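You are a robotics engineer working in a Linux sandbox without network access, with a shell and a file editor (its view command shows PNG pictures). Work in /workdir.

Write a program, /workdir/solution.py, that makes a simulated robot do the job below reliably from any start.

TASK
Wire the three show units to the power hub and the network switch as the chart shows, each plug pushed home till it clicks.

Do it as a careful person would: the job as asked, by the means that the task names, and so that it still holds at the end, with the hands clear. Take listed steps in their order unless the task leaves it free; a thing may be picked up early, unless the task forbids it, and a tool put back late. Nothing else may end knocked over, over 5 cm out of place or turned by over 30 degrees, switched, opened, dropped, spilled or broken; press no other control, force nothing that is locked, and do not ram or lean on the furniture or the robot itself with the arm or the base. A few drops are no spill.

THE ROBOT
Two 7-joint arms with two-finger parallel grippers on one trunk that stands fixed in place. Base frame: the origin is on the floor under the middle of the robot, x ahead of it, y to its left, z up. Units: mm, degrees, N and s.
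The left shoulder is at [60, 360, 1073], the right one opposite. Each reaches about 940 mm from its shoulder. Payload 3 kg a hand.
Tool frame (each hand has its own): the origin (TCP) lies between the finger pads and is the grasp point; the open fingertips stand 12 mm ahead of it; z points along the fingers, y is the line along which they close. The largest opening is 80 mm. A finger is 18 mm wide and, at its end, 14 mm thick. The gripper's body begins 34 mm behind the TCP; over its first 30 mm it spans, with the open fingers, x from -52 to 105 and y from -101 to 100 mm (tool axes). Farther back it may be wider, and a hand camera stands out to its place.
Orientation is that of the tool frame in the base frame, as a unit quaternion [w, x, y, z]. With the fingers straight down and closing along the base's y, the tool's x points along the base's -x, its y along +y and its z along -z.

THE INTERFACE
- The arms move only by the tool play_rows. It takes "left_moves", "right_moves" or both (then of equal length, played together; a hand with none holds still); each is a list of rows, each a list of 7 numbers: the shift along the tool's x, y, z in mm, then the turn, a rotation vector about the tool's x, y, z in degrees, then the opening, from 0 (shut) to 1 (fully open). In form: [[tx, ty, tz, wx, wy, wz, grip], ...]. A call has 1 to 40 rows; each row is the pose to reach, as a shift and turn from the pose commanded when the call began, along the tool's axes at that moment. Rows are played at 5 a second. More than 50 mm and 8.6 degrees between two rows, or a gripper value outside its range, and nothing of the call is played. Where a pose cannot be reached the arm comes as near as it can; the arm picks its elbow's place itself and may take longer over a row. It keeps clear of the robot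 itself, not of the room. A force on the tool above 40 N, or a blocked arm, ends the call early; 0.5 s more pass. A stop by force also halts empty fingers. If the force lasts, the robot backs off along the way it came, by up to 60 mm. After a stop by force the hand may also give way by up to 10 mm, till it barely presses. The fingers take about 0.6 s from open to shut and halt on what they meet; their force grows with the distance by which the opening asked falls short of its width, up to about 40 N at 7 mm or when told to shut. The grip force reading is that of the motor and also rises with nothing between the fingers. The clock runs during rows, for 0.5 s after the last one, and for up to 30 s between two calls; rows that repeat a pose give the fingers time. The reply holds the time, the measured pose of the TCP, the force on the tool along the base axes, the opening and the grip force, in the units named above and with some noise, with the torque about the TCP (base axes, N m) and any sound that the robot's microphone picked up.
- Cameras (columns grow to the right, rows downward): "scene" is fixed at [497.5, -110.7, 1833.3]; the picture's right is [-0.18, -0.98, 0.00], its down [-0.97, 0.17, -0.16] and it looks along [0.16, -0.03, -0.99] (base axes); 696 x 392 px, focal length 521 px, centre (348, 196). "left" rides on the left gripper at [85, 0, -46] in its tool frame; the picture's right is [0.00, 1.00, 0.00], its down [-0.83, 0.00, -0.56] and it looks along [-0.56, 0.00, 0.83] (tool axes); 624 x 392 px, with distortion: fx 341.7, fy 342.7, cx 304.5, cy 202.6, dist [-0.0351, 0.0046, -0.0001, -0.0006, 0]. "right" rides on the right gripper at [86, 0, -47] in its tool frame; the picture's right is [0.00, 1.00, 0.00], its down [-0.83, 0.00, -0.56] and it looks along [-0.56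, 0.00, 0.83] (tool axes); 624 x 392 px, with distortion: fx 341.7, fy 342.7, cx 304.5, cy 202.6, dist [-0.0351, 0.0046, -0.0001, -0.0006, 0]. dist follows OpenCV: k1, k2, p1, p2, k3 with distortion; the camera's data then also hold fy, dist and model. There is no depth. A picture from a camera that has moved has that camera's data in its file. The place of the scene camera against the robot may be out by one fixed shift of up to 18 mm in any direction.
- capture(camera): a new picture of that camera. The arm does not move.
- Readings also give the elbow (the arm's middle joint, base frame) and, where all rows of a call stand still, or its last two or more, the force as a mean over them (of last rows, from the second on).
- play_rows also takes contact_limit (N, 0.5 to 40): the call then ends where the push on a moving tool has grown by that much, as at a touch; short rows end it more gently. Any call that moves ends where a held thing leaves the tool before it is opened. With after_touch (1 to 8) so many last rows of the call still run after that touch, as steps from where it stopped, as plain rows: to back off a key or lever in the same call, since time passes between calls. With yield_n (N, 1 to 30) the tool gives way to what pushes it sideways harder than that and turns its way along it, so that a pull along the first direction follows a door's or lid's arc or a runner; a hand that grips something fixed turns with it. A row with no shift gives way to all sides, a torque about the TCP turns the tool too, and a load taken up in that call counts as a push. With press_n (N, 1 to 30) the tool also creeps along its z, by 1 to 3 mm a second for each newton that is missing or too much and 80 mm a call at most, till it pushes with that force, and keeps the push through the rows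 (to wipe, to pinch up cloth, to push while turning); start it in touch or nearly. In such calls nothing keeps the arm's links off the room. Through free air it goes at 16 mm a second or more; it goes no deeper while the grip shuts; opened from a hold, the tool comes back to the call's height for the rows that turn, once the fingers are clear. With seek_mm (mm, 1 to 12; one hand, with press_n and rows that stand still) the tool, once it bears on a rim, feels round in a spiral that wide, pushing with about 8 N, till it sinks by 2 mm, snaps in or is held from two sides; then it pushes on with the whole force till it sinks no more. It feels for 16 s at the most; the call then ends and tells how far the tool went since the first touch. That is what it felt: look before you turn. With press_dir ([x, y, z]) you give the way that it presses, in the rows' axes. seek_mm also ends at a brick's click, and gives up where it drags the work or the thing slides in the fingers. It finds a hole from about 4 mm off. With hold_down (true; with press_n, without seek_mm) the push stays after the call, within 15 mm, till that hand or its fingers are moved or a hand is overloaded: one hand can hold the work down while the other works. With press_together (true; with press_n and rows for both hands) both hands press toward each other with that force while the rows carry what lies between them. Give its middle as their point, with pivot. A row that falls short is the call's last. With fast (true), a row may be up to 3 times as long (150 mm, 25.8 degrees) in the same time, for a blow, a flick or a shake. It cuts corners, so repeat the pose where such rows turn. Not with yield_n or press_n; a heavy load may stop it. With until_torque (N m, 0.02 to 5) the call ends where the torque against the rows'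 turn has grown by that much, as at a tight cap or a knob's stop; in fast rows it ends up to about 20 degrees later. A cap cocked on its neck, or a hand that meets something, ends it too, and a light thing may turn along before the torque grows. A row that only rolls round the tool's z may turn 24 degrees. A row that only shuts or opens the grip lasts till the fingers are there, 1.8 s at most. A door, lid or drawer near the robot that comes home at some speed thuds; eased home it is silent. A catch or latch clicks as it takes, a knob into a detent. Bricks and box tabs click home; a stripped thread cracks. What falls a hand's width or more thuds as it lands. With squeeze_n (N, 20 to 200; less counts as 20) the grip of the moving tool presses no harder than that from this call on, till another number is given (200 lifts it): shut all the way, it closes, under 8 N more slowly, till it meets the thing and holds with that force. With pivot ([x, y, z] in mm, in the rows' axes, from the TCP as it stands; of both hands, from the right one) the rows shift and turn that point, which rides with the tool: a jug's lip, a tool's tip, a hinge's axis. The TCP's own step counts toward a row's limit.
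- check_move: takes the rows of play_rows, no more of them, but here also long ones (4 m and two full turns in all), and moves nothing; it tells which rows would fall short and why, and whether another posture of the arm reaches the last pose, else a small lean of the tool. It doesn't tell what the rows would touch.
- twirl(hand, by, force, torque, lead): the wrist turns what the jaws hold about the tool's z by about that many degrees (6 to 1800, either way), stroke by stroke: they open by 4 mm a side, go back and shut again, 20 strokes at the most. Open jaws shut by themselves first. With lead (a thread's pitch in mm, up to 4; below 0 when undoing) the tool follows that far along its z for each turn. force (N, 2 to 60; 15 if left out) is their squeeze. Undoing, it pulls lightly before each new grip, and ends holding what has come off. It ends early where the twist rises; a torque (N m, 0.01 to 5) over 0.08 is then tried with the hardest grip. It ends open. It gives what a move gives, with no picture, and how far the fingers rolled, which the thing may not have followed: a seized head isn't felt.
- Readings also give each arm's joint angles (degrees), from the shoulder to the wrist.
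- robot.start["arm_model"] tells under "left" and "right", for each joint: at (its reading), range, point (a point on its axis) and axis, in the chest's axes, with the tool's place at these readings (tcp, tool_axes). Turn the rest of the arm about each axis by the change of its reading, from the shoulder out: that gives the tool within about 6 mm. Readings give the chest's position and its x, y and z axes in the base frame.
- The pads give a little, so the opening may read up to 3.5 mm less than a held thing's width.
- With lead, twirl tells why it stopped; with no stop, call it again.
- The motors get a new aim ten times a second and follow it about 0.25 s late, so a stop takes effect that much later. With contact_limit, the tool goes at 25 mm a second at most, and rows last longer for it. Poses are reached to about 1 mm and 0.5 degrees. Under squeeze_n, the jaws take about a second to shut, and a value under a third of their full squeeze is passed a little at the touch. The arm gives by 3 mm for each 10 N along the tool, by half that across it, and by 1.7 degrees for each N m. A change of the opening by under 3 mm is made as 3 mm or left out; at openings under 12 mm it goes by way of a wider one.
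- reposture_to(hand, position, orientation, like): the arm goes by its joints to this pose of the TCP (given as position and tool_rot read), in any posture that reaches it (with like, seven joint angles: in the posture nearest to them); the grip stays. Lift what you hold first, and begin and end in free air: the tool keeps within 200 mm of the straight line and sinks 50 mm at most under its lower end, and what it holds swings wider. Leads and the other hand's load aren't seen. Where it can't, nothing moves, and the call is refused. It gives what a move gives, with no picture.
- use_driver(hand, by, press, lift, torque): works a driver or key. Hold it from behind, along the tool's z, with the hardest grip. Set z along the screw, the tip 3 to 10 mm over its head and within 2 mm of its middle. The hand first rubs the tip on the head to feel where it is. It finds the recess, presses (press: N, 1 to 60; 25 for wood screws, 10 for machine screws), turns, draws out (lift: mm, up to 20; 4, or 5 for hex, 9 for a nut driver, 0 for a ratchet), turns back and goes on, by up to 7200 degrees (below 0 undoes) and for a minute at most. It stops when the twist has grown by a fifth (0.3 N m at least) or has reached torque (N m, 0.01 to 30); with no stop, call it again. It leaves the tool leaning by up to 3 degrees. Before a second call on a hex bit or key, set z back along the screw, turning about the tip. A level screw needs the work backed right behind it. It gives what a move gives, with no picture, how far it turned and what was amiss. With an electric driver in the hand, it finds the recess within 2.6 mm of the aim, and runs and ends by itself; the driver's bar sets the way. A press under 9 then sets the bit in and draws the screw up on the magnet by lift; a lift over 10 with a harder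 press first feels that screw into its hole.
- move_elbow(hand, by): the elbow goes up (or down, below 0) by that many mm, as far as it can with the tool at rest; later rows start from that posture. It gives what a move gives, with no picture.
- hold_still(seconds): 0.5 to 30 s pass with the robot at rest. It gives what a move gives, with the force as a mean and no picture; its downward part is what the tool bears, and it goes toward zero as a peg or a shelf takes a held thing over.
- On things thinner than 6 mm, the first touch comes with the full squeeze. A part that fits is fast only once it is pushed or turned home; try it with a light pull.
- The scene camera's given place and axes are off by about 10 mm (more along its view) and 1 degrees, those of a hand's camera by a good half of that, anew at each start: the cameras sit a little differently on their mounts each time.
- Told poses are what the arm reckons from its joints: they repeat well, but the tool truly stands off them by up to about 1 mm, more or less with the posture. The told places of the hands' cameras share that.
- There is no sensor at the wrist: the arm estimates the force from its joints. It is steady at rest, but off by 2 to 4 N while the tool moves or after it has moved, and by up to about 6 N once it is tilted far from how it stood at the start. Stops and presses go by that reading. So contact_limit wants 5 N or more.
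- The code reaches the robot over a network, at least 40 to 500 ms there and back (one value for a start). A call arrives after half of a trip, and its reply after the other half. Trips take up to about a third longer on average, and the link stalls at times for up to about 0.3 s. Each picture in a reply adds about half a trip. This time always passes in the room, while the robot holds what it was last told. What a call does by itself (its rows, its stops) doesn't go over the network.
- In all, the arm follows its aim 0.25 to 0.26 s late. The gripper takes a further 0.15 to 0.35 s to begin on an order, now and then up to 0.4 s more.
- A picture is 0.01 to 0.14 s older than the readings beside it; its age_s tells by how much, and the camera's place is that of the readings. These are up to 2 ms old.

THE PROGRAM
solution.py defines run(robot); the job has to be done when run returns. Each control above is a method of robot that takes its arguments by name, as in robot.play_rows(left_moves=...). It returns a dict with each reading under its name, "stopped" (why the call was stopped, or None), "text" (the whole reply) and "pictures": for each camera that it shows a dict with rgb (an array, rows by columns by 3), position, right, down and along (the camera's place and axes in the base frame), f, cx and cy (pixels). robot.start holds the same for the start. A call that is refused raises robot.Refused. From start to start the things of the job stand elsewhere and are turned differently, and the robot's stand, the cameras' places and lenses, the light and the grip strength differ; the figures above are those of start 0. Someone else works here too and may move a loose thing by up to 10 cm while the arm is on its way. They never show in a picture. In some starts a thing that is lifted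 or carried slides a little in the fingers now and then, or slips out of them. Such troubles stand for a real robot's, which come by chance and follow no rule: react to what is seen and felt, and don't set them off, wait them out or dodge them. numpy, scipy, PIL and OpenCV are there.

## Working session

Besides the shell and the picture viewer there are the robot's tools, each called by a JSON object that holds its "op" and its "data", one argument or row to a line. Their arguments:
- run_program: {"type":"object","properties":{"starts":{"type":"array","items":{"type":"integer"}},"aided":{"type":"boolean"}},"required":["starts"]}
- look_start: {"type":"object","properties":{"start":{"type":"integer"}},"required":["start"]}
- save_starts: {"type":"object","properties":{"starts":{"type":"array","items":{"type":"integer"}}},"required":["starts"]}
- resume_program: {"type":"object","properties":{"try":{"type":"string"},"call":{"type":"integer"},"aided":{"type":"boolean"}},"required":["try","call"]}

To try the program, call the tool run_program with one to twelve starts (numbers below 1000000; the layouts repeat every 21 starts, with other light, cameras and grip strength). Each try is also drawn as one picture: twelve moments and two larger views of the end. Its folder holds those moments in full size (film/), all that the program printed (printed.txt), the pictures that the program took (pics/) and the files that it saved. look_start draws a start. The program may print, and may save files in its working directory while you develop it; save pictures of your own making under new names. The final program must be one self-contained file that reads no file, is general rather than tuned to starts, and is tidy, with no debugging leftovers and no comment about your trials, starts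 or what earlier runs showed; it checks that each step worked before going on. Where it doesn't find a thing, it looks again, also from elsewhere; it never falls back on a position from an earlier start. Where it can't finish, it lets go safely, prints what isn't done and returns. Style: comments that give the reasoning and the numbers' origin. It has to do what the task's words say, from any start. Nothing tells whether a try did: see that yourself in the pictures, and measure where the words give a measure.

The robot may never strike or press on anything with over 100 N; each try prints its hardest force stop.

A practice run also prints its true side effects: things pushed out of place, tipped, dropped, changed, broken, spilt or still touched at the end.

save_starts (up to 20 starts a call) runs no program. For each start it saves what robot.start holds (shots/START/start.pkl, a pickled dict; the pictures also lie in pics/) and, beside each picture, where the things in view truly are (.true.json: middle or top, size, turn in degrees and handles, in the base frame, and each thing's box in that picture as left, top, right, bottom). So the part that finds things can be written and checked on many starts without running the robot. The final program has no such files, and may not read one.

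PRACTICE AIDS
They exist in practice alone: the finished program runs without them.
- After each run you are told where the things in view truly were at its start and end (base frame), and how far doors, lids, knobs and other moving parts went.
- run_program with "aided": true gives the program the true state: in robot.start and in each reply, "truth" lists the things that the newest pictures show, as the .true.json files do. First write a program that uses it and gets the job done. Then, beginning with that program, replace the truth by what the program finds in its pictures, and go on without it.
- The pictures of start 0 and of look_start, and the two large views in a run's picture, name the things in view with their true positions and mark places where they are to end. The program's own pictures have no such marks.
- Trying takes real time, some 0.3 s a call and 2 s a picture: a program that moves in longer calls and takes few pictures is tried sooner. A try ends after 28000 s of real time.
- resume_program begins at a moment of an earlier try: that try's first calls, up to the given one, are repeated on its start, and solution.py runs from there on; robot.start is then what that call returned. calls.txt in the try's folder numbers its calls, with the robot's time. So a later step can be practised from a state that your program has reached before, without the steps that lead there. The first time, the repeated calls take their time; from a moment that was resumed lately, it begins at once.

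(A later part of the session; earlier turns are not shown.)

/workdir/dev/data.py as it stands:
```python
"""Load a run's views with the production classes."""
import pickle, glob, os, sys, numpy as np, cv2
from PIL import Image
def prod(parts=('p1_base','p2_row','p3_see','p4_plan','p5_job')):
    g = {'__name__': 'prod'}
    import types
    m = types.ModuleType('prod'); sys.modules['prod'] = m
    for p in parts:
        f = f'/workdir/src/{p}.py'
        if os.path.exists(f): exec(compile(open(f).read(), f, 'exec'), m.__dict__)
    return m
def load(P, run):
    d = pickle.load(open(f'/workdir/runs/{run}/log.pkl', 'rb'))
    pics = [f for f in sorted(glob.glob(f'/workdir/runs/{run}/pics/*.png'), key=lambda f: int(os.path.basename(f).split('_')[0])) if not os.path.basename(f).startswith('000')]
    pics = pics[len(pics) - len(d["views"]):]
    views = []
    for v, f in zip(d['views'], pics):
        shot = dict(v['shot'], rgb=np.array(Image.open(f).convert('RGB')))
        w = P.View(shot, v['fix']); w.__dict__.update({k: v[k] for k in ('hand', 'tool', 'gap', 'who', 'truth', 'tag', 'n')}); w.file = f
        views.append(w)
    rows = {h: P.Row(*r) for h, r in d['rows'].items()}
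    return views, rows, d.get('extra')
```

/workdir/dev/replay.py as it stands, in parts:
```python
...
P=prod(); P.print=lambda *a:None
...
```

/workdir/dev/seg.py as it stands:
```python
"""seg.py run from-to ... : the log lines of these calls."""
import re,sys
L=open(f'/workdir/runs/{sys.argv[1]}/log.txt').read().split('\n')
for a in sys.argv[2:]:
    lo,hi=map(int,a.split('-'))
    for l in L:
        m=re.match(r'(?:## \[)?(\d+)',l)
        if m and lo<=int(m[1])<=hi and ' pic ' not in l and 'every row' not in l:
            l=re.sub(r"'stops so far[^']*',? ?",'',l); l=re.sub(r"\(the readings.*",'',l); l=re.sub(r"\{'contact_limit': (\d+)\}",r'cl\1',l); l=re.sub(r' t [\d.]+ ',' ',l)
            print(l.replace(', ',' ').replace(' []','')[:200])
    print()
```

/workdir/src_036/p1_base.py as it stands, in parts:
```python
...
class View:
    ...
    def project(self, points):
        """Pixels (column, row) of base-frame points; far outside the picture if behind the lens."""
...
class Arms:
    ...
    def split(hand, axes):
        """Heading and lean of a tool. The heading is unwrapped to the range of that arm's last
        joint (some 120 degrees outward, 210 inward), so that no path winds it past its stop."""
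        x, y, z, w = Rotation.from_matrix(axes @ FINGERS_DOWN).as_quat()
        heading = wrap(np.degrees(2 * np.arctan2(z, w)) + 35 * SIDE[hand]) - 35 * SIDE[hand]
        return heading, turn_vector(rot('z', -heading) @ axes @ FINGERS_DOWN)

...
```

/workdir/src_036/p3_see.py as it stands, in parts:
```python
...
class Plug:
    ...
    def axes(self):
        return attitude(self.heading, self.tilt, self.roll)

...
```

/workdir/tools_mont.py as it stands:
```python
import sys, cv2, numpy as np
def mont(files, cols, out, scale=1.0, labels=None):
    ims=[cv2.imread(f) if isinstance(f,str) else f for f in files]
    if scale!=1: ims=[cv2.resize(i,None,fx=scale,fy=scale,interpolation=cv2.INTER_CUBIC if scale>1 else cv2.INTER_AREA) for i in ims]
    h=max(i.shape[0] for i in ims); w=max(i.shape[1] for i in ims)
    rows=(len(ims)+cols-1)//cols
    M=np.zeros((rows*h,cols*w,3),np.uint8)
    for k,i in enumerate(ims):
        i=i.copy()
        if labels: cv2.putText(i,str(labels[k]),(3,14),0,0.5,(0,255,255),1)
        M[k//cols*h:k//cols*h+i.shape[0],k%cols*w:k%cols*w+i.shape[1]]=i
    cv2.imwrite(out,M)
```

```bash
cd /workdir; python3 dev/seg.py 036_start219 79-103 | cut -c1-230; cat dev/pic.py | head -20; cd dev; python3 - <<'E'
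from replay import *
from tools_mont import mont
views,rows,_=load(P,'036_start219')
V=[v for v in views if 80<v.n<=86]
l=[x for x in open('/workdir/runs/036_start219/log.txt') if x.startswith('## [86') and 'measured' in x][0]
m=re.match(r'## \[(\d+) .*measured (\w+)\[(.*?)\] h(\S+) t(\S+) r(\S+) m(\S+)',l); plug=P.Plug(m[2],np.array(m[3].split(),float),*map(float,m.groups()[3:]))
ims=[]
for v in V:
    im=v.rgb[...,::-1].copy()
    for p in v.project(plug.centre+np.outer([-22,-12,13,21],plug.axes[:,0])): cv2.circle(im,(int(p[0]),int(p[1])),2,(0,0,255),-1)
    ims.append(im)
mont(ims,3,'/workdir/v/a.png',0.8,['']*3)
E
```

```text
## [79 t=120] step left white[551.9 170.6 743.2] h119 t0.0 r0 m0.10 -> hub 19 V c3.1
80 park right  [596.0 -423.7 946.3] F [1.0 0.5 1.2] gap 80.0  Jr27,12,-34,8,-12
81 look_closely left  [506.5 139.8 842.6] F [0.7 0.3 0.6] gap 80.0  Jl93,42,-64,41,119
83 look_closely left  [602.8 193.7 842.9] F [0.1 1.7 0.7] gap 80.0  Jl77,51,-62,44,110
85 look_closely left  [524.9 218.2 828.8] F [-0.9 0.1 0.0] gap 80.0  Jl74,27,-53,79,73
## [86 t=137] measured white[553.6 167.0 747.8] h120 t-3.3 r0 m0.26
## [87 t=137] grasp left [555.5 163.7 754.9] h120 p7 r-0 w10.2 q5.0 DIRECT c3.3
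88 touch_down left  [558.1 158.7 794.7] F [-0.1 0.4 1.2] gap 16.3  Jl79,48,-55,52,110
89 touch_down left  [556.1 162.2 776.2] F [0.9 1.0 2.0] gap 16.3  Jl78,50,-53,54,109
90 touch_down left cl8 [555.8 163.8 755.1] F [0.6 1.7 0.5] gap 16.3  Jl76,53,-51,56,108
91 pick left  [555.8 163.9 756.1] F [-0.4 1.4 0.2] gap 9.0  Jl76,52,-51,56,108
92 pick left cl16 [569.5 139.7 821.8] F [0.2 1.3 -0.8] gap 9.0  Jl81,49,-58,46,116
93 push_home left cl14 [762.1 249.6 779.1] F [-0.7 0.5 1.6] gap 9.0  Jl33,53,-26,35,-11
94 push_home left cl10 [766.1 250.7 779.2] F [-4.6 0.7 -1.7] gap 9.0 ['touch'] Jl32,53,-26,34,-10
95 press left {'seek_mm': 5 'press_n': 27} [773.4 250.3 781.3] F [-3.2 1.3 0.1] gap 9.0 ['the left tool went since the first touch: [7.1 -0.3 1.9]' 'stopped in row 5 (left hand): it sank and bears aga
96 press left {'press_n': 27} [777.6 251.0 773.6] F [-27.4 2.1 0.8] gap 9.0  Jl30,55,-25,32,-9
97 push_home left  [760.4 251.1 818.5] F [-0.4 -0.7 -0.8] gap 9.0  Jl32,47,-26,30,-9
98 lay_down left cl14 [604.3 183.5 805.7] F [0.4 1.5 0.8] gap 9.0  Jl72,48,-52,41,92
99 lay_down left  [604.2 183.8 773.3] F [-0.5 0.7 -0.3] gap 9.0  Jl69,51,-48,44,91
100 lay_down left cl7 [604.5 183.5 761.4] F [0.0 0.5 2.5] gap 9.0 ['touch'] Jl68,52,-47,45,90
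101 let_go left  [604.5 183.4 760.9] F [0.5 -0.5 0.8] gap 24.0  Jl68,52,-47,45,90
102 withdraw left  [604.9 177.9 847.7] F [0.4 1.1 -0.2] gap 24.0  Jl74,44,-56,37,94
103 picture_table left+right  [594.8 139.6 943.8] F [-0.7 1.8 0.6] gap 80.0  Jl63,22,-43,20,8 Jr27,12,-34,8,-12

"""pic.py cols scale run:n,n,n ...  -> v/a.png (the first picture at or after each call number)"""
import sys; sys.path[:0]=['/workdir','/workdir/dev']
from data import *; from tools_mont import mont
ims=[];lab=[]
for a in sys.argv[3:]:
    run,ns=a.split(':'); d=pickle.load(open(f'/workdir/runs/{run}/log.pkl','rb'))
    pics=[f for f in sorted(glob.glob(f'/workdir/runs/{run}/pics/*.png'), key=lambda f: int(os.path.basename(f).split('_')[0])) if not os.path.basename(f).startswith('000')]
    for n in ns.split(','):
        k=next(i for i,v in enumerate(d['views']) if v['n']>=int(n))
        ims.append(cv2.imread(pics[k])[::-1,::-1].copy()); lab.append(f"{run[4:]} {d['views'][k]['n']}")
mont(ims,int(sys.argv[1]),'/workdir/v/a.png',float(sys.argv[2]),lab)
```

View /workdir/v/a.png

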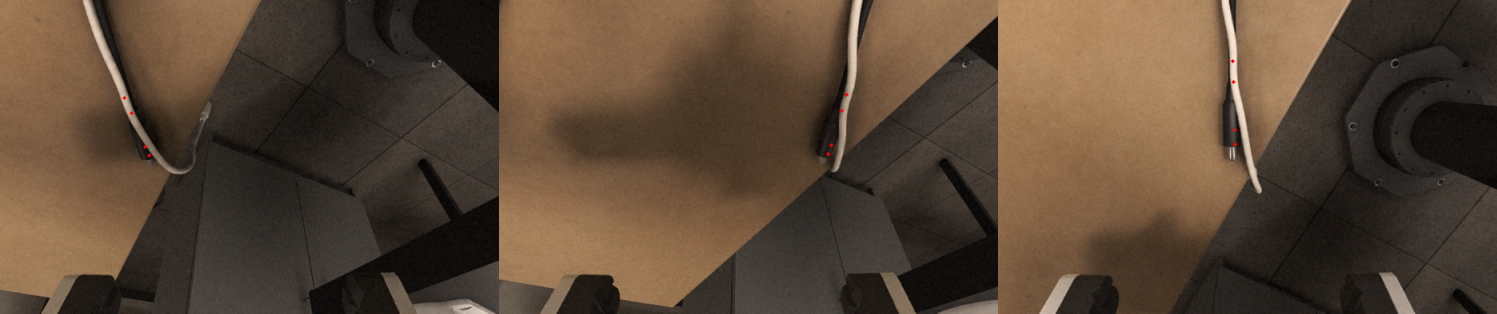

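```bash
cd /workdir; for r in 013 014 015 016 017 019 024 036; do python3 dev/steps.py $(ls runs | grep "^$r") | awk '/^==/{r=$2} {if (match($0,/r-?[0-9]+ m0\.[0-9]+ \|/)) {s=substr($0,RSTART,RLENGTH); sub(/.* m/,"",s); if (s+0<0.42) print s+0, r, substr($0,1,165)}}'; done | sort -g
```

```text
0.26 036_start219   79 L white[551 170 743] h119 m0.10 -> hub 19 V | z747.8 t-3.3 r0 m0.26 | p7 r-0 w10.2 q5.0 D c3.3 gap9.0 touch:push_home nosnap nosnap lay_down
0.27 015_start125  270 L white[754 190 744] h52 m0.57 -> hub 19 V | z746.8 t-15.0 r0 m0.27 | p22 r0 w4.4 q5.0 move c13.2 gap3.2 lay_down POP:lay_down FORCE:let_go
0.28 016_start109  218 L black[596 135 744] h108 m0.69 -> hub 5 V | z744.2 t-0.9 r0 m0.28 | p-1 r0 w10.2 q0.9 move c13.7 gap8.8 lay_down
0.3 013_start7  354 L yellow[641 257 745] h93 m0.30 -> server network | z745.3 t-4.1 r3 m0.30 | p-0 r-8 w14.0 q2.7 move c11.3 gap13.8 lay_down POP:lay_down touch:lay_down
0.31 013_start4  347 L black[595 137 745] h111 m0.73 -> hub 5 V | z745.4 t-1.7 r0 m0.31 | p2 r8 w10.2 q3.1 D c3.0 gap8.6 SNAP
0.33 014_start4  204 L black[598 133 745] h109 m0.67 -> hub 5 V | z744.9 t-0.6 r0 m0.33 | p-1 r0 w10.2 q0.9 move c14.2 gap8.8 lay_down
0.33 015_start125  346 L white[663 170 744] h68 m0.71 -> hub 19 V | z746.2 t-9.4 r0 m0.33 | p10 r4 w4.4 q5.0 move c11.9 gap2.5 lay_down
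0.35 014_start7  374 R black[627 -131 745] h-90 m0.65 -> miner power | z745.8 t1.5 r0 m0.35 | p5 r-8 w10.2 q1.5 D c1.7 gap8.8 SNAP
0.35 016_start108  386 L yellow[675 239 745] h75 m0.17 -> server network | z744.1 t-2.3 r9 m0.35 | p2 r4 w14.0 q-0.3 D c4.6 gap13.1 SNAP
0.36 017_start147  177 L white[721 185 744] h18 m0.72 -> hub 19 V | z745.3 t-0.5 r0 m0.36 | p3 r8 w10.2 q2.9 move c13.9 gap8.7 lay_down
0.37 017_start156  336 L black[667 175 744] h106 m0.64 -> hub 5 V | z745.7 t-4.1 r0 m0.37 | p6 r-4 w10.2 q4.2 D c1.6 gap8.9 SNAP
0.37 019_start172  275 L black[596 142 744] h107 m0.67 -> hub 5 V | z744.7 t-1.1 r0 m0.37 | p3 r0 w10.2 q1.0 D c3.2 gap8.9 SNAP
0.4 017_start151  361 R yellow[654 -330 744] h-71 m0.21 -> switch 1 | z745.3 t0.9 r4 m0.40 | p15 r0 w0.0 q0.0 rake c0.2 rake
0.4 017_start151  384 R yellow[617 -337 744] h-77 m0.31 -> switch 1 | z745.2 t-1.4 r2 m0.40 | p-9 r0 w14.0 q-0.9 move c14.6 gap12.7 lay_down
0.4 036_start214  413 R black[682 -296 744] h-76 m0.40 -> miner power | z748.4 t0.8 r0 m0.40 | p0 r8 w4.4 q3.5 move c13.6
0.41 014_start6  409 L white[668 47 745] h-75 m0.33 -> node power | z747.5 t-6.8 r0 m0.41 | p3 r-8 w10.2 q3.2 move c11.2 gap8.8 lay_down
0.41 036_start214  335 R yellow[663 -330 744] h-65 m0.29 -> switch 1 | z745.9 t1.2 r1 m0.41 | p15 r-0 w0.0 q0.0 rake c0.2 rake
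```

```bash
cd /workdir && ls && wc -l src/*.py && cat src/p5_job.py | sed -n 1,330p
```

```text
__pycache__
build.sh
dev
pics
runs
shots
solution.py
src
src_010
src_013
src_014
src_016
src_017
src_019
src_024
src_036
start0
tools_mont.py
v
  246 src/p1_base.py
  150 src/p2_row.py
  370 src/p3_see.py
  183 src/p4_plan.py
  607 src/p5_job.py
 1556 total

# -------------------------------------------------------------------------------- doing the job
MAX_STEPS = 40                  # twelve plugs, and room for moving and turning them
SURE = 0.25                     # match of a plug beyond doubt; one in the open gives 0.5 to 0.9
# Where a hand surveys from: before the faces, above the table, and its pitch. From the first the
# camera takes in the table from its front edge to the boxes; the others are for a second look.
LOOKOUTS = [(204, 207, -5), (150, 170, 4), (210, 130, 22), (90, 230, -14)]


@dataclass
class Step:
    """A plug to take with a hand. far: the lead's other plug, if it is known. drag: that plug
    cannot be taken where it lies, and is to be drawn out by this one. aside: the plug is only to be
    moved out of another lead's way."""
    cost: float
    hand: str
    plug: Plug
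    socket: str
    far: np.ndarray
    drag: bool = False
    aside: bool = False

    @property
    def far_end(self):
        """far, or else where it would be if the lead lay nearly straight."""
        straight = self.plug.centre - (lead_length(self.plug.lead) - 40) * self.plug.axes[:, 0]
        return straight if self.far is None else self.far


class Job:
    def __init__(self, robot):
        self.arms = Arms(robot)
        self.rows, self.table, self.sights, self.loose = {}, None, [], {}
        self.clicked = set()                # sockets at which a click was heard
        self.seated = set()                 # those of them whose plug is still there
        self.tried = []                     # the lead of each step that plugged nothing in
        self.missed = []                    # plugs that could not be taken as they lay
        self.decoys = []                    # supposed plugs that a close look did not bear out
        self.hauled = []                    # the lead of each rescue from the table's edge
        self.set_aside = set()              # sockets whose plug was moved out of the way

    # ---- looking
    def over_table(self, hand, outward, lookout=LOOKOUTS[0]):
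        row, (before, above, pitch) = self.rows[hand], lookout
        return row.world([-before, outward * SIDE[hand], above]), tool_axes(row.heading, pitch)

    def park(self, hand):
        if not self.arms.is_at(hand, self.over_table(hand, 425), 20.0):
            self.arms.travel({hand: self.over_table(hand, 425)})

    def find_sockets(self):
        middles = locate_row(self.arms)
        for hand in HANDS:
            self.arms.travel({OTHER[hand]: (middles[hand] + [-240, -440 * SIDE[hand], 200], tool_axes())})
            self.rows[hand] = calibrate(self.arms, hand, middles[hand])

    def picture_table(self, lookout):
        """Four sights of the table; the hand that is nearer the middle looks there first."""
        views, inner = [], min(HANDS, key=lambda h: abs(self.rows[h].local(self.arms.pose(h)[0])[1]))
        for hand in (inner, OTHER[inner]):
            self.arms.travel({each: self.over_table(each, 140 if each == hand else 425, lookout) for each in HANDS})
            views += [self.arms.look(each) for each in HANDS]
        if self.table is None:
            self.table = measure_table(views, self.rows['left'])
        return [Sight(view, self.rows[view.hand], self.table) for view in views]

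    def seated_plug(self, hand, socket):
        """A plug that is home: the front of its body is flush with the box."""
        row, lead = self.rows[hand], SOCKETS[socket][1]
        return Plug(lead, row.sockets[socket] - (12.5 if lead in POWER else 10.5) * row.axes[:, 0], row.heading)

    def open_sockets(self, lead):
        return [name for name in lead_sockets(lead) if name not in self.seated]

    def seated_plugs(self, hand, lead):
        return [self.seated_plug(hand, name) for name in lead_sockets(lead) if name in self.seated]

    def survey(self, lookouts):
        """Find the loose plugs of the unfinished leads. While one is not seen clearly, the table is
        looked at from another place. The pale tip of a network plug can pass for a white plug, so
        the network plugs are found first."""
        self.sights = []
        for lookout in lookouts:
            self.sights += self.picture_table(lookout)
            self.loose, tips, clear = {}, [], True
            for lead in filter(self.open_sockets, NETWORK + POWER):
                decoys = [plug.centre for plug in self.decoys if plug.lead == lead] + tips * (lead == 'white')
                wanted = len(self.open_sockets(lead))
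                self.loose[lead] = spot_plugs(self.sights, self.rows['left'], lead, self.seated_plugs('left', lead), decoys)[:wanted]
                tips += [plug.centre + 17 * plug.axes[:, 0] for plug in self.loose[lead] if lead in NETWORK]
                clear &= sum(plug.match > SURE for plug in self.loose[lead]) == wanted
            if clear:
                break

    def look_closely(self, hand, centre, heading, stands):
        """Sights of a place from stands: ahead of it, to its left, above it, and the hand's pitch."""
        row, sights = self.rows[hand], []
        places = centre + np.array(stands)[:, :3] @ attitude(heading).T
        # Kept before the faces, the camera sees past the boxes and the hand stays off the chart.
        places[:2] -= max(row.local(places[:2])[:, 0].max() + 15, 0) * row.axes[:, 0]
        places -= np.outer(np.maximum(row.local(places)[:, 0] + 15, 0), row.axes[:, 0])
        for place, (*_, pitch) in zip(places, stands):
            axes = tool_axes(heading, pitch)
            outward = (place - [60, 360 * SIDE[hand], 0]) * [1, 1, 0]
            lean = turn(3 * np.cross(outward, UP) / np.linalg.norm(outward))
            for _ in range(8):                          # leaning away from the shoulder adds reach
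                if self.arms.reach_left(hand, place, axes) < 15:
                    axes = lean @ axes
            self.arms.go(hand, (place, axes), step=48, opening=FULL_OPENING)
            sights.append(Sight(self.arms.look(hand), row, self.table))
        return sights

    def inspect(self):
        """Look down on each box's plugs along the row; only those seen in place count as seated.
        Returns by how much each of them seems to stand out of its socket."""
        proud = {}
        for offset, half_width, *_ in BOXES[:5]:
            names = [name for name in self.clicked if abs(SOCKETS[name][0] - offset) < half_width]
            if not names:
                continue
            hand = nearer_hand(self.rows['left'].world([0, offset, 0]))
            row = self.rows[hand]
            self.park(OTHER[hand])
            sights = self.look_closely(hand, row.world([-25, offset, SOCKET_HEIGHT]), row.heading - 90 * SIDE[hand],
                                       [(-70, 0, 100, 10), (-10, 0, 100, 0)])
            for name in names:
                home = self.seated_plug(hand, name)
                if is_there(sights, home):
                    plug = PlugFit(sights, home.lead, home.centre).refine(home, [1, 1, 0], 40)[1]
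                    proud[name] = (home.centre - plug.centre) @ row.axes[:, 0]
        self.seated = set(proud)
        return proud

    def clearance(self, lead):
        """For each cell of the table: the distance to other leads, boxes and edges; and the cells."""
        def other_leads(sight):
            own = cv2.dilate(sight.cords[lead], np.ones((13, 13)))      # with its pale parts and its shade
            return np.max([cord * (1 - own * (colour in ('white', 'black')))
                           for colour, cord in sight.cords.items() if colour != lead], axis=0)

        taken, cells = plan_view(self.rows['left'], self.sights, other_leads, 3)
        shown, _ = plan_view(self.rows['left'], self.sights, lambda sight: ~sight.hidden, 3)
        free = (np.nan_to_num(taken).max(0) < 0.5) & (np.nan_to_num(shown).max(0) > 0.5)
        return 2 * cv2.distanceTransform(free.astype(np.uint8), cv2.DIST_L2, 5), cells

    def lying_on(self, lead):
        """The leads that lie across a lead."""
        return {other for sight in self.sights for other in crossing_leads(sight, lead)}

    def course(self, lead):
        """The points of the table at which a lead is seen, in the row's axes."""
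        maps, cells = plan_view(self.rows['left'], self.sights, lambda sight: sight.cords[lead], 3)
        return cells[np.nan_to_num(maps).max(0) > 0.5]

    def at_edge(self, points):
        return points[np.minimum(points - self.table[0], self.table[1] - points)[:, :2].min(1) < 7]

    def hangs(self, lead):
        """Whether a lead's plug hangs over the table's edge, whence a nudge may send it to the floor."""
        missing = sum(plug.match > SURE for plug in self.loose[lead]) < len(self.open_sockets(lead))
        return missing and len(self.at_edge(self.course(lead))) > 3

    # ---- choosing
    def misses(self, plug):
        return sum(other.lead == plug.lead and np.linalg.norm(other.centre - plug.centre) < 15 for other in self.missed)

    def best_hand(self, plug, socket):
        """Cost and hand of the best grasp, as far as the survey tells; the cost is infinite if none."""
        hands = [hand for hand in HANDS if plug.centre[1] * SIDE[hand] > -180]
        for along in (-3, 8):
            options = [(grasp.cost, hand) for hand in hands for grasp in plan_grasps(self.rows[hand], hand, plug, socket, along)]
            if options:
                return min(options)
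        return np.inf, nearer_hand(plug.centre)

    def ends_of(self, lead):
        """Each loose plug of a lead, with its socket and the lead's other end. The left plug goes to the left socket."""
        row, sockets = self.rows['left'], self.open_sockets(lead)
        plugs = sorted(self.loose[lead], key=lambda plug: -row.local(plug.centre)[1])
        if len(plugs) == 1 < len(sockets) and plugs[0].axes[:, 0] @ row.axes[:, 1] < 0:
            sockets = sockets[1:]                       # a plug that points right is the right end
        fixed = [row.sockets[name] for name in lead_sockets(lead) if name in self.seated]
        return [(plug, socket, (fixed + [other.centre for other in plugs if other is not plug] + [None])[0])
                for plug, socket in zip(plugs, sockets)]

    def step_for(self, plug, socket, far):
        return Step(*self.best_hand(plug, socket), plug, socket, far)

    def next_for(self, lead):
        """The step that a lead needs. Of two plugs, that goes first which is harder to take or could be
        pushed off the table. If only one can be taken, the other is drawn out by it, unless that would
        lift a finished lead."""
        row, steps = self.rows['left'], [self.step_for(*end) for end in self.ends_of(lead)]
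        hopeful = [step for step in steps if self.misses(step.plug) < 3]
        easy = [step for step in hopeful if step.cost < np.inf]
        if not easy:
            return min(steps, key=lambda step: (self.misses(step.plug), row.local(step.plug.centre)[0]))
        if len(easy) < len(hopeful) and self.lying_on(lead) - set(self.loose):
            return max(hopeful, key=lambda step: step.cost)
        step = max(easy, key=lambda step: step.cost + max(self.table[0, 0] + 55 - row.local(step.plug.centre)[0], 0) / 5)
        step.drag = len(easy) < 2 and len(self.open_sockets(lead)) == 2
        return step

    def in_the_way(self, lead):
        """The ends of other leads that a lead will hinder once it is in, each with a cost: it may lie on
        their plugs, or get hooked with them."""
        row, found = self.rows['left'], []
        for plug, socket, far in (end for other in self.loose if other != lead for end in self.ends_of(other)):
            place = row.local(plug.centre)
            cost = (2.5 * (np.linalg.norm(final_loop(lead) - place[:2], axis=1).min() < 24)
                    + 8 * (far is not None and would_hook(lead, place, row.local(far), socket)))
            found += [(cost, (plug, socket, far))] * int(cost > 0)
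        return found

    def lateness(self, step, steps):
        """How long a lead's step should wait. A lead that may fall off the table goes first, then one that
        is begun. Else a lead is preferred that lies on top, near the boxes and clear of others, and whose
        arch will hinder the others least. A lead that keeps giving trouble, or is in doubt, has to wait."""
        row, lead = self.rows['left'], step.plug.lead
        places = row.local(np.array([plug.centre for plug in self.loose[lead]]))
        room, cells = self.clearance(lead)
        crowding = sum(max(24 - room.flat[np.argmin(np.linalg.norm(cells - place, axis=-1))], 0) for place in places)
        pinned = sum(would_cross(lead, row.local(other.plug.centre), row.local(other.far))
                     for other in steps if other is not step and other.drag and other.far is not None)
        urgency = 70 * self.hangs(lead) + 30 * (len(self.open_sockets(lead)) == 1) + 3 * (self.tried[-1:] == [lead])
        order = ((8 + 8 * step.drag) * len(self.lying_on(lead) & set(self.loose)) - places[:, 0].max() / 15
                 + crowding / 10 + 14 * pinned + sum(cost for cost, _ in self.in_the_way(lead)))
        trouble = (5 * max(self.tried.count(lead) - 2, 0) + 20 * (step.far is None) + 30 * (step.plug.match < SURE)
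                   + 50 * (self.misses(step.plug) > 2))
        return order + trouble - urgency

    def choose(self):
        """The next step, or None. Plugs that the chosen lead would hinder are moved aside first, once each."""
        steps = [self.next_for(lead) for lead, plugs in self.loose.items() if plugs]
        best = min(steps, key=lambda step: self.lateness(step, steps), default=None)
        for _, end in self.in_the_way(best.plug.lead) if best and not self.hangs(best.plug.lead) else []:
            step = self.step_for(*end)
            if step.cost < 13 and step.socket not in self.set_aside and step.plug.match > SURE:
                self.set_aside.add(step.socket)
                step.aside = True
                return step
        return best

    def find_grasp(self, step, sights):
        """How to get at a measured plug: by its body, else by its cord, else with a rake of the shut
        fingers. Each miss at the same place puts the next of these ways first."""
        hand, row, plug, socket = step.hand, self.rows[step.hand], step.plug, step.socket
        others = [other for ends in self.loose.values() for other in ends
                  if other.lead != plug.lead or np.linalg.norm(other.centre - plug.centre) > 60]
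        # A push on the first 40 mm of its cord would lever a seated plug out.
        others = [(other, -18) for other in others] + [(self.seated_plug(hand, name), -60) for name in self.seated]
        tops = np.concatenate([NOTHING] + [other.centre + grid(np.arange(end, 22, 3), [-4, 0, 4], [5]) @ other.axes.T
                                           for other, end in others])
        further = []

        def cord_sights():
            if not further:
                further.extend(self.look_closely(hand, plug.centre, plug.heading, [(-75, 55, 100, 12), (-75, -55, 100, 12)]))
            return sights + further

        def by_body():
            cords = other_cords(sights, plug, 40)
            return [grasp for along in (-3, -7, 4, 10, -13) for grasp in plan_grasps(row, hand, plug, socket, along, cords, tops)]

        def by_cord():
            cords, grasps = other_cords(cord_sights(), plug, 135), []
            for distance, piece in trace_cord(cord_sights(), plug, row.table)[1::2]:
                piece.centre = piece.centre + distance * piece.axes[:, 0]
                grasps += plan_grasps(row, hand, piece, socket, -distance, cords, tops)
            return grasps

        def by_rake():
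            return plan_rakes(row, hand, plug, trace_cord(cord_sights(), plug, row.table)[1::2], tops)

        ways = [by_body] if step.aside else [by_body, by_cord, by_rake]
        for way in np.roll(ways, -self.misses(plug)):
            for grasp in sorted(way(), key=lambda grasp: grasp.cost)[:8]:
                if self.arms.can_reach(hand, grasp.back(60), grasp.back(0)):
                    return grasp
        return None

    def clear_spots(self, step, hold, taut_from=None):
        """Costs and tool poses for laying the plug where it will be easy to take, best first: away from
        boxes, edges and other leads, and not far off. The cord is springy. A loose lead is therefore laid
        straight from its other end, which slack would push away. One that is plugged in rests in an arc,
        70 mm short of its length and with the plug 38 degrees off the chord; bent harder, it springs back."""
        row, plug, length = self.rows[step.hand], step.plug, lead_length(step.plug.lead)
        room, cells = self.clearance(plug.lead)
        places, room = cells[::3, ::3].reshape(-1, 3) + 3 * UP, room[::3, ::3].ravel()
        coming = [lead for lead in self.loose if lead != plug.lead and step.aside]
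        for lead in coming:
            room = np.minimum(room, cKDTree(final_loop(lead)).query(places[:, :2])[0] - 10)
        start, anchor = row.local(plug.centre), row.local(step.far_end if taut_from is None else taut_from)
        tied, chords = len(self.open_sockets(plug.lead)) == 1, places - anchor
        span = length - 70 if tied else np.linalg.norm(start - anchor) if taut_from is None else length - 20
        slack, before = span - np.linalg.norm(chords, axis=1), -places[:, 0]
        headings = row.heading + bearing(chords) - 38 * tied * np.sign(chords[:, 1])
        costs = (np.linalg.norm(places - start, axis=1) / 30 + np.maximum(36 - room, 0) / 2
                 + np.maximum(slack / 12, -slack / (3 if tied else 25)) + np.maximum(120 - before, 0) / 4
                 + np.maximum(before + self.table[0, 0] + 70, 0) / 4 + np.maximum(abs(places[:, 1]) - self.table[1, 1] + 60, 0) / 4)
        # Carried across a lead that lies on it, it would be wound round that lead.
        on_top = cKDTree(np.concatenate([NOTHING] + [self.course(lead) for lead in self.lying_on(plug.lead)])[:, :2])
        inserters = [hand for hand in HANDS if strain(hand, row.sockets[step.socket] - [15, 0, -8], tool_axes(0, 16), 8) < np.inf]
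        spots, usable = [], np.flatnonzero((room > 4) & (before > 70) & (before < -self.table[0, 0] - 35))
        for i in usable[np.argsort(costs[usable])[:900:3]]:
            place = row.world(places[i])
            pose = hold.tool_for(place, attitude(headings[i], 0, 90 * plug.quarters))
            if free_run(row, *pose, hand_outline(24))[1] > 2 and row.local(pose[0])[0] > self.table[0, 0] + 20:
                later = min([strain(hand, place, tool_axes(headings[i], 10)) for hand in inserters] + [9])
                hooks = sum(would_hook(lead, places[i], anchor, step.socket) for lead in coming)
                wound = taut_from is None and on_top.query(np.linspace(start, places[i], 60)[:, :2])[0].min() < 3
                spots.append((costs[i] + 2 * strain(step.hand, *pose) + 2 * later + 10 * hooks + 6 * wound, pose))
        return sorted((spot for spot in spots if spot[0] < np.inf), key=lambda spot: spot[0])

    # ---- handling
    def holds(self, grasp):
        """The gap reads up to 2 mm under a plug's width; a second cord in the grip adds 3 or more."""
        return -2.8 < self.arms.gap(grasp.hand) - grasp.width < 1.2

    def withdraw(self, hand):
        """Draw the fingers back and up. A free hand reads up to 4.5 N; more is a cord that has caught on a
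        finger. The hand then goes down again and gives way to its pull, till the cord has dropped off."""
        arms, row = self.arms, self.rows[hand]
        low, axes = arms.pose(hand)
        low = low - 30 * axes[:, 2]
        for _ in range(3):
            arms.go(hand, (low, axes), (low + max(row.table + 110 - low[2], 0) * UP, axes), step=20)
            pull = np.array(arms.reading[hand + '_wrist_force'])
            if np.linalg.norm(pull) < 5.5:
                return
```

```bash
cd /workdir && sed -n 330,760p src/p5_job.py
```

```text
                return
            arms.go(hand, (low, axes), step=20)
            arms.go(hand, (low + 35 * pull * [1, 1, 0] / (np.linalg.norm(pull[:2]) + 1), axes), step=5, contact_limit=10)
            low = arms.pose(hand)[0]

    def let_go(self, hand, opening=24.0):
        self.arms.grip(hand, opening)
        self.withdraw(hand)

    def touch_down(self, grasp):
        """Go down to a grasp, the last of the way slowly and ready for a touch. The table's height is
        known to 2 mm, so a shallow grasp goes on by that much. Returns how far the hand fell short."""
        arms, hand = self.arms, grasp.hand
        arms.go(hand, grasp.back(60), grasp.back(40), opening=grasp.opening)
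        arms.go(hand, grasp.back(22), step=8)
        arms.go(hand, grasp.back(-np.clip(4 - grasp.depth, 0, 2)), step=2.5, contact_limit=8)
        return (grasp.position - arms.pose(hand)[0]) @ grasp.axes[:, 2]

    def pick(self, grasp):
        """Take the plug and lift it. Returns its hold, or None with the hand empty and clear. The plug
        is lifted toward its cord, which slackens it and draws the plug out from under other leads."""
        arms, hand, row = self.arms, grasp.hand, self.rows[grasp.hand]
        if self.touch_down(grasp) < 5:
            grasp.direct &= arms.grip(hand, 0.0, back=0.4)          # a jolt would have shifted the plug
            hold = hold_of(grasp.plug, *arms.pose(hand))
            if self.holds(grasp):
                # A plug that sticks in the mouth of a socket has to come out straight.
                sticks = row.local(grasp.plug.centre + grasp.plug.tip * grasp.plug.axes[:, 0])[::2] > [0, 25]
                clear = grasp.position - 20 * row.axes[:, 0] if sticks.all() else grasp.back(20)[0] - 12 * grasp.plug.axes[:, 0]
                lifted = (clear - 15 * grasp.axes[:, 2] - 12 * grasp.plug.axes[:, 0]) * [1, 1, 0] + (row.table + CARRY_HEIGHT) * UP
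                arms.go(hand, (clear, grasp.axes), (lifted, tool_axes(grasp.plug.heading, 10)), step=15, contact_limit=16)
                if self.holds(grasp):
                    return hold
        self.let_go(hand, grasp.opening)
        return None

    def rake(self, grasp):
        """Draw the lead toward the robot till the fingers can take it upright, 110 mm before the boxes.
        Behind the lead they keep just off the table; on top of it they press a little. They go most of the
        way back before they rise, or a cord that they have pushed aside would ride up on them."""
        arms, hand, row = self.arms, grasp.hand, self.rows[grasp.hand]
        behind = self.touch_down(grasp) < 3.5 and grasp.depth == 0
        start, axes = arms.pose(hand)
        start = start + (1.0 if behind else -1.0) * UP
        stroke = max(row.local(start)[0] + 92, 35) * row.axes[:, 0]
        arms.go(hand, (start, axes), (start - stroke, axes), step=4, contact_limit=14)
        back = start - 0.2 * stroke + 4 * UP
        arms.go(hand, (arms.pose(hand)[0] + 4 * UP, axes), (back, axes), step=4, contact_limit=14)
        self.withdraw(hand)

    def lay_down(self, hand, pose, opening=24.0):
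        """Lower the plug till it is just above the table or meets something, and let go."""
        position, axes = pose
        position = position + min(free_run(self.rows[hand], position, axes, hand_outline(22))[0], 0) * axes[:, 2]
        self.arms.go(hand, (position + 55 * UP, axes), step=20, contact_limit=14)
        position = self.arms.pose(hand)[0] * [1, 1, 0] + position[2] * UP
        self.arms.go(hand, (position + 22 * UP, axes), step=15)
        self.arms.go(hand, (position + 3 * UP, axes), step=2.5, contact_limit=7)
        self.let_go(hand, opening)

    def turn_over(self, hand, plug, spots):
        """Roll a network plug by 65 degrees, well past its balance at 40 to 50, and let it slide off the
        finger onto its next face; the stiff cord turns the far plug along. If the arm cannot lean the
        short way to clip up, it goes the long way round. False if it can do neither."""
        row, options = self.rows[hand], []
        for (cost, (position, upright)), swing, way in product(spots[:60:10], (0, 20, -20, 40, -40), (1, -1)):
            upright = rot('z', swing) @ upright
            axes = turn(65 * way * attitude(Arms.split(hand, upright)[0])[:, 0]) @ upright
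            height = row.table + 14 - (hand_outline(50) @ axes.T)[:, 2].min()       # the rail clears other plugs
            position = position * [1, 1, 0] + height * UP
            long_way = way * plug.roll > 0 and abs(plug.quarters) == 1
            if row.local(position - 207 * axes[:, 2])[0] < -30:                     # the wrist stays off the boxes
                poses = [(position + 10 * UP, upright), (position + 10 * UP, axes), (position, axes),
                         (position - 35 * axes[:, 2], axes), (position - 35 * axes[:, 2] + 40 * UP, upright)]
                options.append((cost + abs(swing) / 12 + 12 * long_way + 0.5 * (way * plug.roll > 0), poses))
        for _, poses in sorted(options, key=lambda option: option[0]):
            if self.arms.can_reach(hand, *poses):
                self.arms.go(hand, *poses[:3], step=15, contact_limit=18)
                self.arms.grip(hand, 50.0)
                self.arms.go(hand, *poses[3:], step=15)
                return True
        return False

    def draw_out(self, step, hold):
        """Pull the lead till its far plug lies some 120 mm before the boxes; returns that place. The lead is
        first raised along its own line, or it would sweep the others off the table. If the far plug was not
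        seen, the lead is lifted whole, which draws it in from any side, and paid out toward its socket."""
        row, plug, length = self.rows[step.hand], step.plug, lead_length(step.plug.lead)
        near, far = row.local(plug.centre), row.local(step.far_end)
        side = np.sign(near[1] - far[1])

        def taut(before, start, height):                # the bend at the hand takes 30 mm of the length
            return [-before, start + side * np.sqrt((length - 30) ** 2 - height ** 2), height]

        places, rest = [taut(max(-near[0], 50), far[1], 270)], far[1] + 70 * side
        if step.far is None:
            side, top = (1 if step.socket == lead_sockets(plug.lead)[0] else -1), min(length + 10, 550)
            # The hand reaches 100 mm past the row's middle at that height, and the far plug hangs 60 behind it.
            above = SIDE[step.hand] * max(SIDE[step.hand] * (SOCKETS[step.socket][0] - side * (length - 130)), -100)
            rest = above - 60 * side
            places += [[-120, places[0][1], top], [-120, above, top], taut(120, rest, 0.65 * length)]
        else:
            places.append(taut(245, far[1] + 25 * side, length - 70))
        axes = attitude(row.heading + side * 100, 0, 90 * plug.quarters)
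        self.arms.go(step.hand, *[hold.tool_for(row.world(place), axes) for place in places], step=20, contact_limit=14)
        return row.world([-120, rest, 6])

    def hanging_cord(self, lead):
        """A grasp on a cord that runs over the table's edge, a little inside it and at another point each
        time; None if there is none. The hand faces away from the edge."""
        course, fixed = self.course(lead), self.seated_plugs('left', lead)[0].centre
        edge = min(self.at_edge(course), key=lambda point: np.linalg.norm(self.rows['left'].world(point) - fixed))
        from_edge = np.linalg.norm(course - edge, axis=1) - 16 - 14 * (self.hauled.count(lead) % 3)
        point = np.median(course[np.argsort(abs(from_edge))[:12]], axis=0)
        hand = nearer_hand(self.rows['left'].world(point))
        row = self.rows[hand]
        inner = np.median(course[np.argsort(abs(from_edge - 25))[:12]], axis=0)
        guess = Plug(lead, row.world(point), row.heading + bearing(inner - edge))
        self.park(OTHER[hand])
        sights = self.look_closely(hand, guess.centre, guess.heading, [(0, 55, 100, 12), (0, -55, 100, 12)])
        piece = measure_cord(sights, guess)
        if piece is None:
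            return None
        piece.centre = piece.centre + 30 * piece.axes[:, 0]
        grasps = plan_grasps(row, hand, piece, None, -30, other_cords(sights, piece, 60))
        return min(grasps, key=lambda grasp: grasp.cost, default=None)

    def haul_in(self, lead):
        """Take a lead that is plugged in at one end and hangs over the edge, and lay it along the row. Its tail
        is lifted over the edge and lands far out; the hand then comes back, or the tail would curl up."""
        grasp = self.hanging_cord(lead)
        self.hauled.append(lead)
        if grasp is None:
            return
        hand, row = grasp.hand, self.rows[grasp.hand]
        if not (self.touch_down(grasp) < 5 and self.arms.grip(hand, 0.0, back=0.4) and self.holds(grasp)):
            return self.let_go(hand, grasp.opening)
        fixed, point = row.local(np.array([self.seated_plugs(hand, lead)[0].centre, grasp.position])) * [1, 1, 0]
        side = np.sign(SOCKETS[self.open_sockets(lead)[0]][0] - fixed[1])
        chord = max(0.92 * np.linalg.norm(point - fixed), 120)              # with some slack for the bend

        def taut(before, height, swing, pitch):
            aside = np.sqrt(max(chord ** 2 - before ** 2 - max(height - SOCKET_HEIGHT, 0) ** 2, 0))
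            return row.world(fixed + [-before, side * aside, height]), tool_axes(row.heading - swing * side, pitch)

        above = row.world(fixed + 0.55 * (point - fixed) + 0.8 * chord * UP), tool_axes(row.heading - 10 * side, -30)
        self.arms.go(hand, above, taut(105, 160, 105, -35), taut(120, 80, 105, -25), step=20, contact_limit=14)
        self.lay_down(hand, taut(min(0.85 * chord, 170), FINGERTIP + 3, 90, 10), 70.0)

    def press(self, grasp, hold, socket):
        """Push till the plug clicks; 27 N is more than the stiffer network plugs take. The robot feels
        for the hole itself. A plug that sticks in it is rocked a little. True if it clicked."""
        arms, hand, row = self.arms, grasp.hand, self.rows[grasp.hand]
        clicks, push = arms.clicks, dict(press_n=27, press_dir=(arms.pose(hand)[1].T @ row.axes[:, 0]).tolist())
        arms.play({hand: [arms.pose(hand)] * 5}, seek_mm=5, **push)
        if arms.clicks == clicks and self.holds(grasp):
            before = (at_socket(row, socket, hold, 0)[0] - arms.pose(hand)[0]) @ row.axes[:, 0]
            leans = [np.eye(3)] * 4 + [turn([0, 4 * np.cos(a), 2 * np.sin(a)]) for a in np.linspace(0, 4 * np.pi, 16)]
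            arms.play({hand: [at_socket(row, socket, hold, before, lean=lean) for lean in leans + [np.eye(3)] * 4]}, **push)
        return arms.clicks > clicks

    def push_home(self, grasp, hold, socket):
        """Bring the plug to its socket and push it home. If that fails, draw it back; it is still held."""
        arms, hand, row = self.arms, grasp.hand, self.rows[grasp.hand]
        arrived = arms.go(hand, at_socket(row, socket, hold, 25, 40), at_socket(row, socket, hold, 12), step=20, contact_limit=14)
        if arrived and self.holds(grasp):
            arms.go(hand, at_socket(row, socket, hold, 1.5), step=4, contact_limit=10)
            if self.press(grasp, hold, socket):
                return True
        position, axes = arms.pose(hand)
        position = position - 25 * row.axes[:, 0]
        arms.go(hand, (position, axes), (position + 40 * UP, axes), step=10)
        return False

    def press_again(self, socket):
        """Take a plug where it stands in its socket and push it. True if it clicked: it had been loose."""
        hand = nearer_hand(self.rows['left'].sockets[socket])
        row, plug, clicks = self.rows[hand], self.seated_plug(hand, socket), self.arms.clicks
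        self.park(OTHER[hand])
        for grasp in sorted(plan_grasps(row, hand, plug, socket, -7), key=lambda grasp: grasp.cost)[:1]:
            self.arms.travel({hand: grasp.back(90)})
            if self.touch_down(grasp) < 3 and self.arms.grip(hand, 0.0) and self.holds(grasp):
                self.arms.play({hand: [self.arms.pose(hand)] * 10}, press_n=27, press_dir=(grasp.axes.T @ row.axes[:, 0]).tolist())
            self.let_go(hand, 22.0)
        return self.arms.clicks > clicks

    def check_sockets(self):
        """See which plugs are still in, and press those that stand out; the pictures tell that to about 1 mm.
        If more were heard to come out than are missing, some stand loose in their sockets; the plugs are
        pressed till these have clicked, the most protruding first."""
        expected, self.arms.pops = len(self.seated) - self.arms.pops, 0
        proud = self.inspect()
        for name in sorted(proud, key=proud.get, reverse=True):
            if expected < len(self.seated) or proud[name] > 1.5:
                expected += self.press_again(name)

    def finish(self):
        """A round plug has no clip, and a tug on its cord draws it out a little without a sound; so each gets
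        a last push. True if every plug is then seen home."""
        for name, (_, lead) in SOCKETS.items():
            if lead in POWER:
                self.press_again(name)
        self.check_sockets()
        return len(self.seated) == len(SOCKETS) and not self.arms.pops

    def carry_out(self, step):
        """One step. True if it left a plug seated."""
        hand, seen = step.hand, step.plug
        self.park(OTHER[hand])
        back = 30 * (len(self.decoys) % 2)              # a second look is from other places, in other shade
        stands = [(-5 - back, 55, 100, 12), (-5 - back, -55, 100, 12), (55 - back, 0, 85, -18)]
        sights = self.look_closely(hand, seen.centre, seen.heading, stands)
        least_match = max(SURE - 0.05 * len(self.decoys), 0.1)          # and trusts a dimmer plug
        step.plug = measure_plug(sights, seen, self.rows[hand], self.seated_plugs(hand, seen.lead), least_match)
        if step.plug is None:
            self.decoys.append(seen)
            return False
        grasp = self.find_grasp(step, sights)
        if grasp and not grasp.width:
            self.rake(grasp)
        hold = self.pick(grasp) if grasp and grasp.width else None
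        if hold is None:
            self.missed.append(seen)
            return False
        self.missed, self.decoys = [], []
        taut_from = self.draw_out(step, hold) if step.drag else None
        # While its other plug is not in sight, a lead is kept free to be drawn out again, unless it may fall.
        ready = grasp.direct and not step.aside and (step.far is not None or self.hangs(seen.lead))
        if ready and self.holds(grasp) and self.push_home(grasp, hold, step.socket):
            self.clicked.add(step.socket)
            self.seated.add(step.socket)
            self.let_go(hand, 22.0)
            return True
        if not self.holds(grasp):
            self.let_go(hand)
            return False
        spots = self.clear_spots(step, hold, taut_from)
        if step.drag or not (step.plug.quarters and self.turn_over(hand, step.plug, spots)):
            self.lay_down(hand, spots[0][1] if spots else grasp.back(0))
        return False

    def wire(self):
        """Step by step till every plug is seen home. Each survey that finds no plug to take is followed by
        one from other lookouts."""
        self.find_sockets()
        fruitless = 0
        for _ in range(MAX_STEPS):
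            if fruitless == len(LOOKOUTS):
                raise GiveUp('the remaining plugs are not in sight')
            self.survey((LOOKOUTS * 2)[fruitless:fruitless + 2])
            hanging = [lead for lead in self.loose
                       if self.seated_plugs('left', lead) and self.hauled.count(lead) < 6 and self.hangs(lead)]
            if hanging:
                self.haul_in(hanging[0])
                continue
            step = self.choose()
            if step is None:
                fruitless, self.decoys = fruitless + 1, []
            elif self.carry_out(step):
                fruitless = 0
            elif not step.aside:
                self.tried.append(SOCKETS[step.socket][1])
            if step is None or self.arms.pops:
                self.check_sockets()
            if len(self.seated) == len(SOCKETS) and self.finish():
                return
        raise GiveUp('too many steps failed')


def run(robot):
    job = Job(robot)
    try:
        job.wire()
        print('All twelve plugs clicked and were seen home.')
    except GiveUp as reason:
        print(f'Stopped: {reason}. Not plugged in:', ', '.join(name for name in SOCKETS if name not in job.seated))
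    for hand in job.rows:               # every step ends with the hands empty
        job.park(hand)
```

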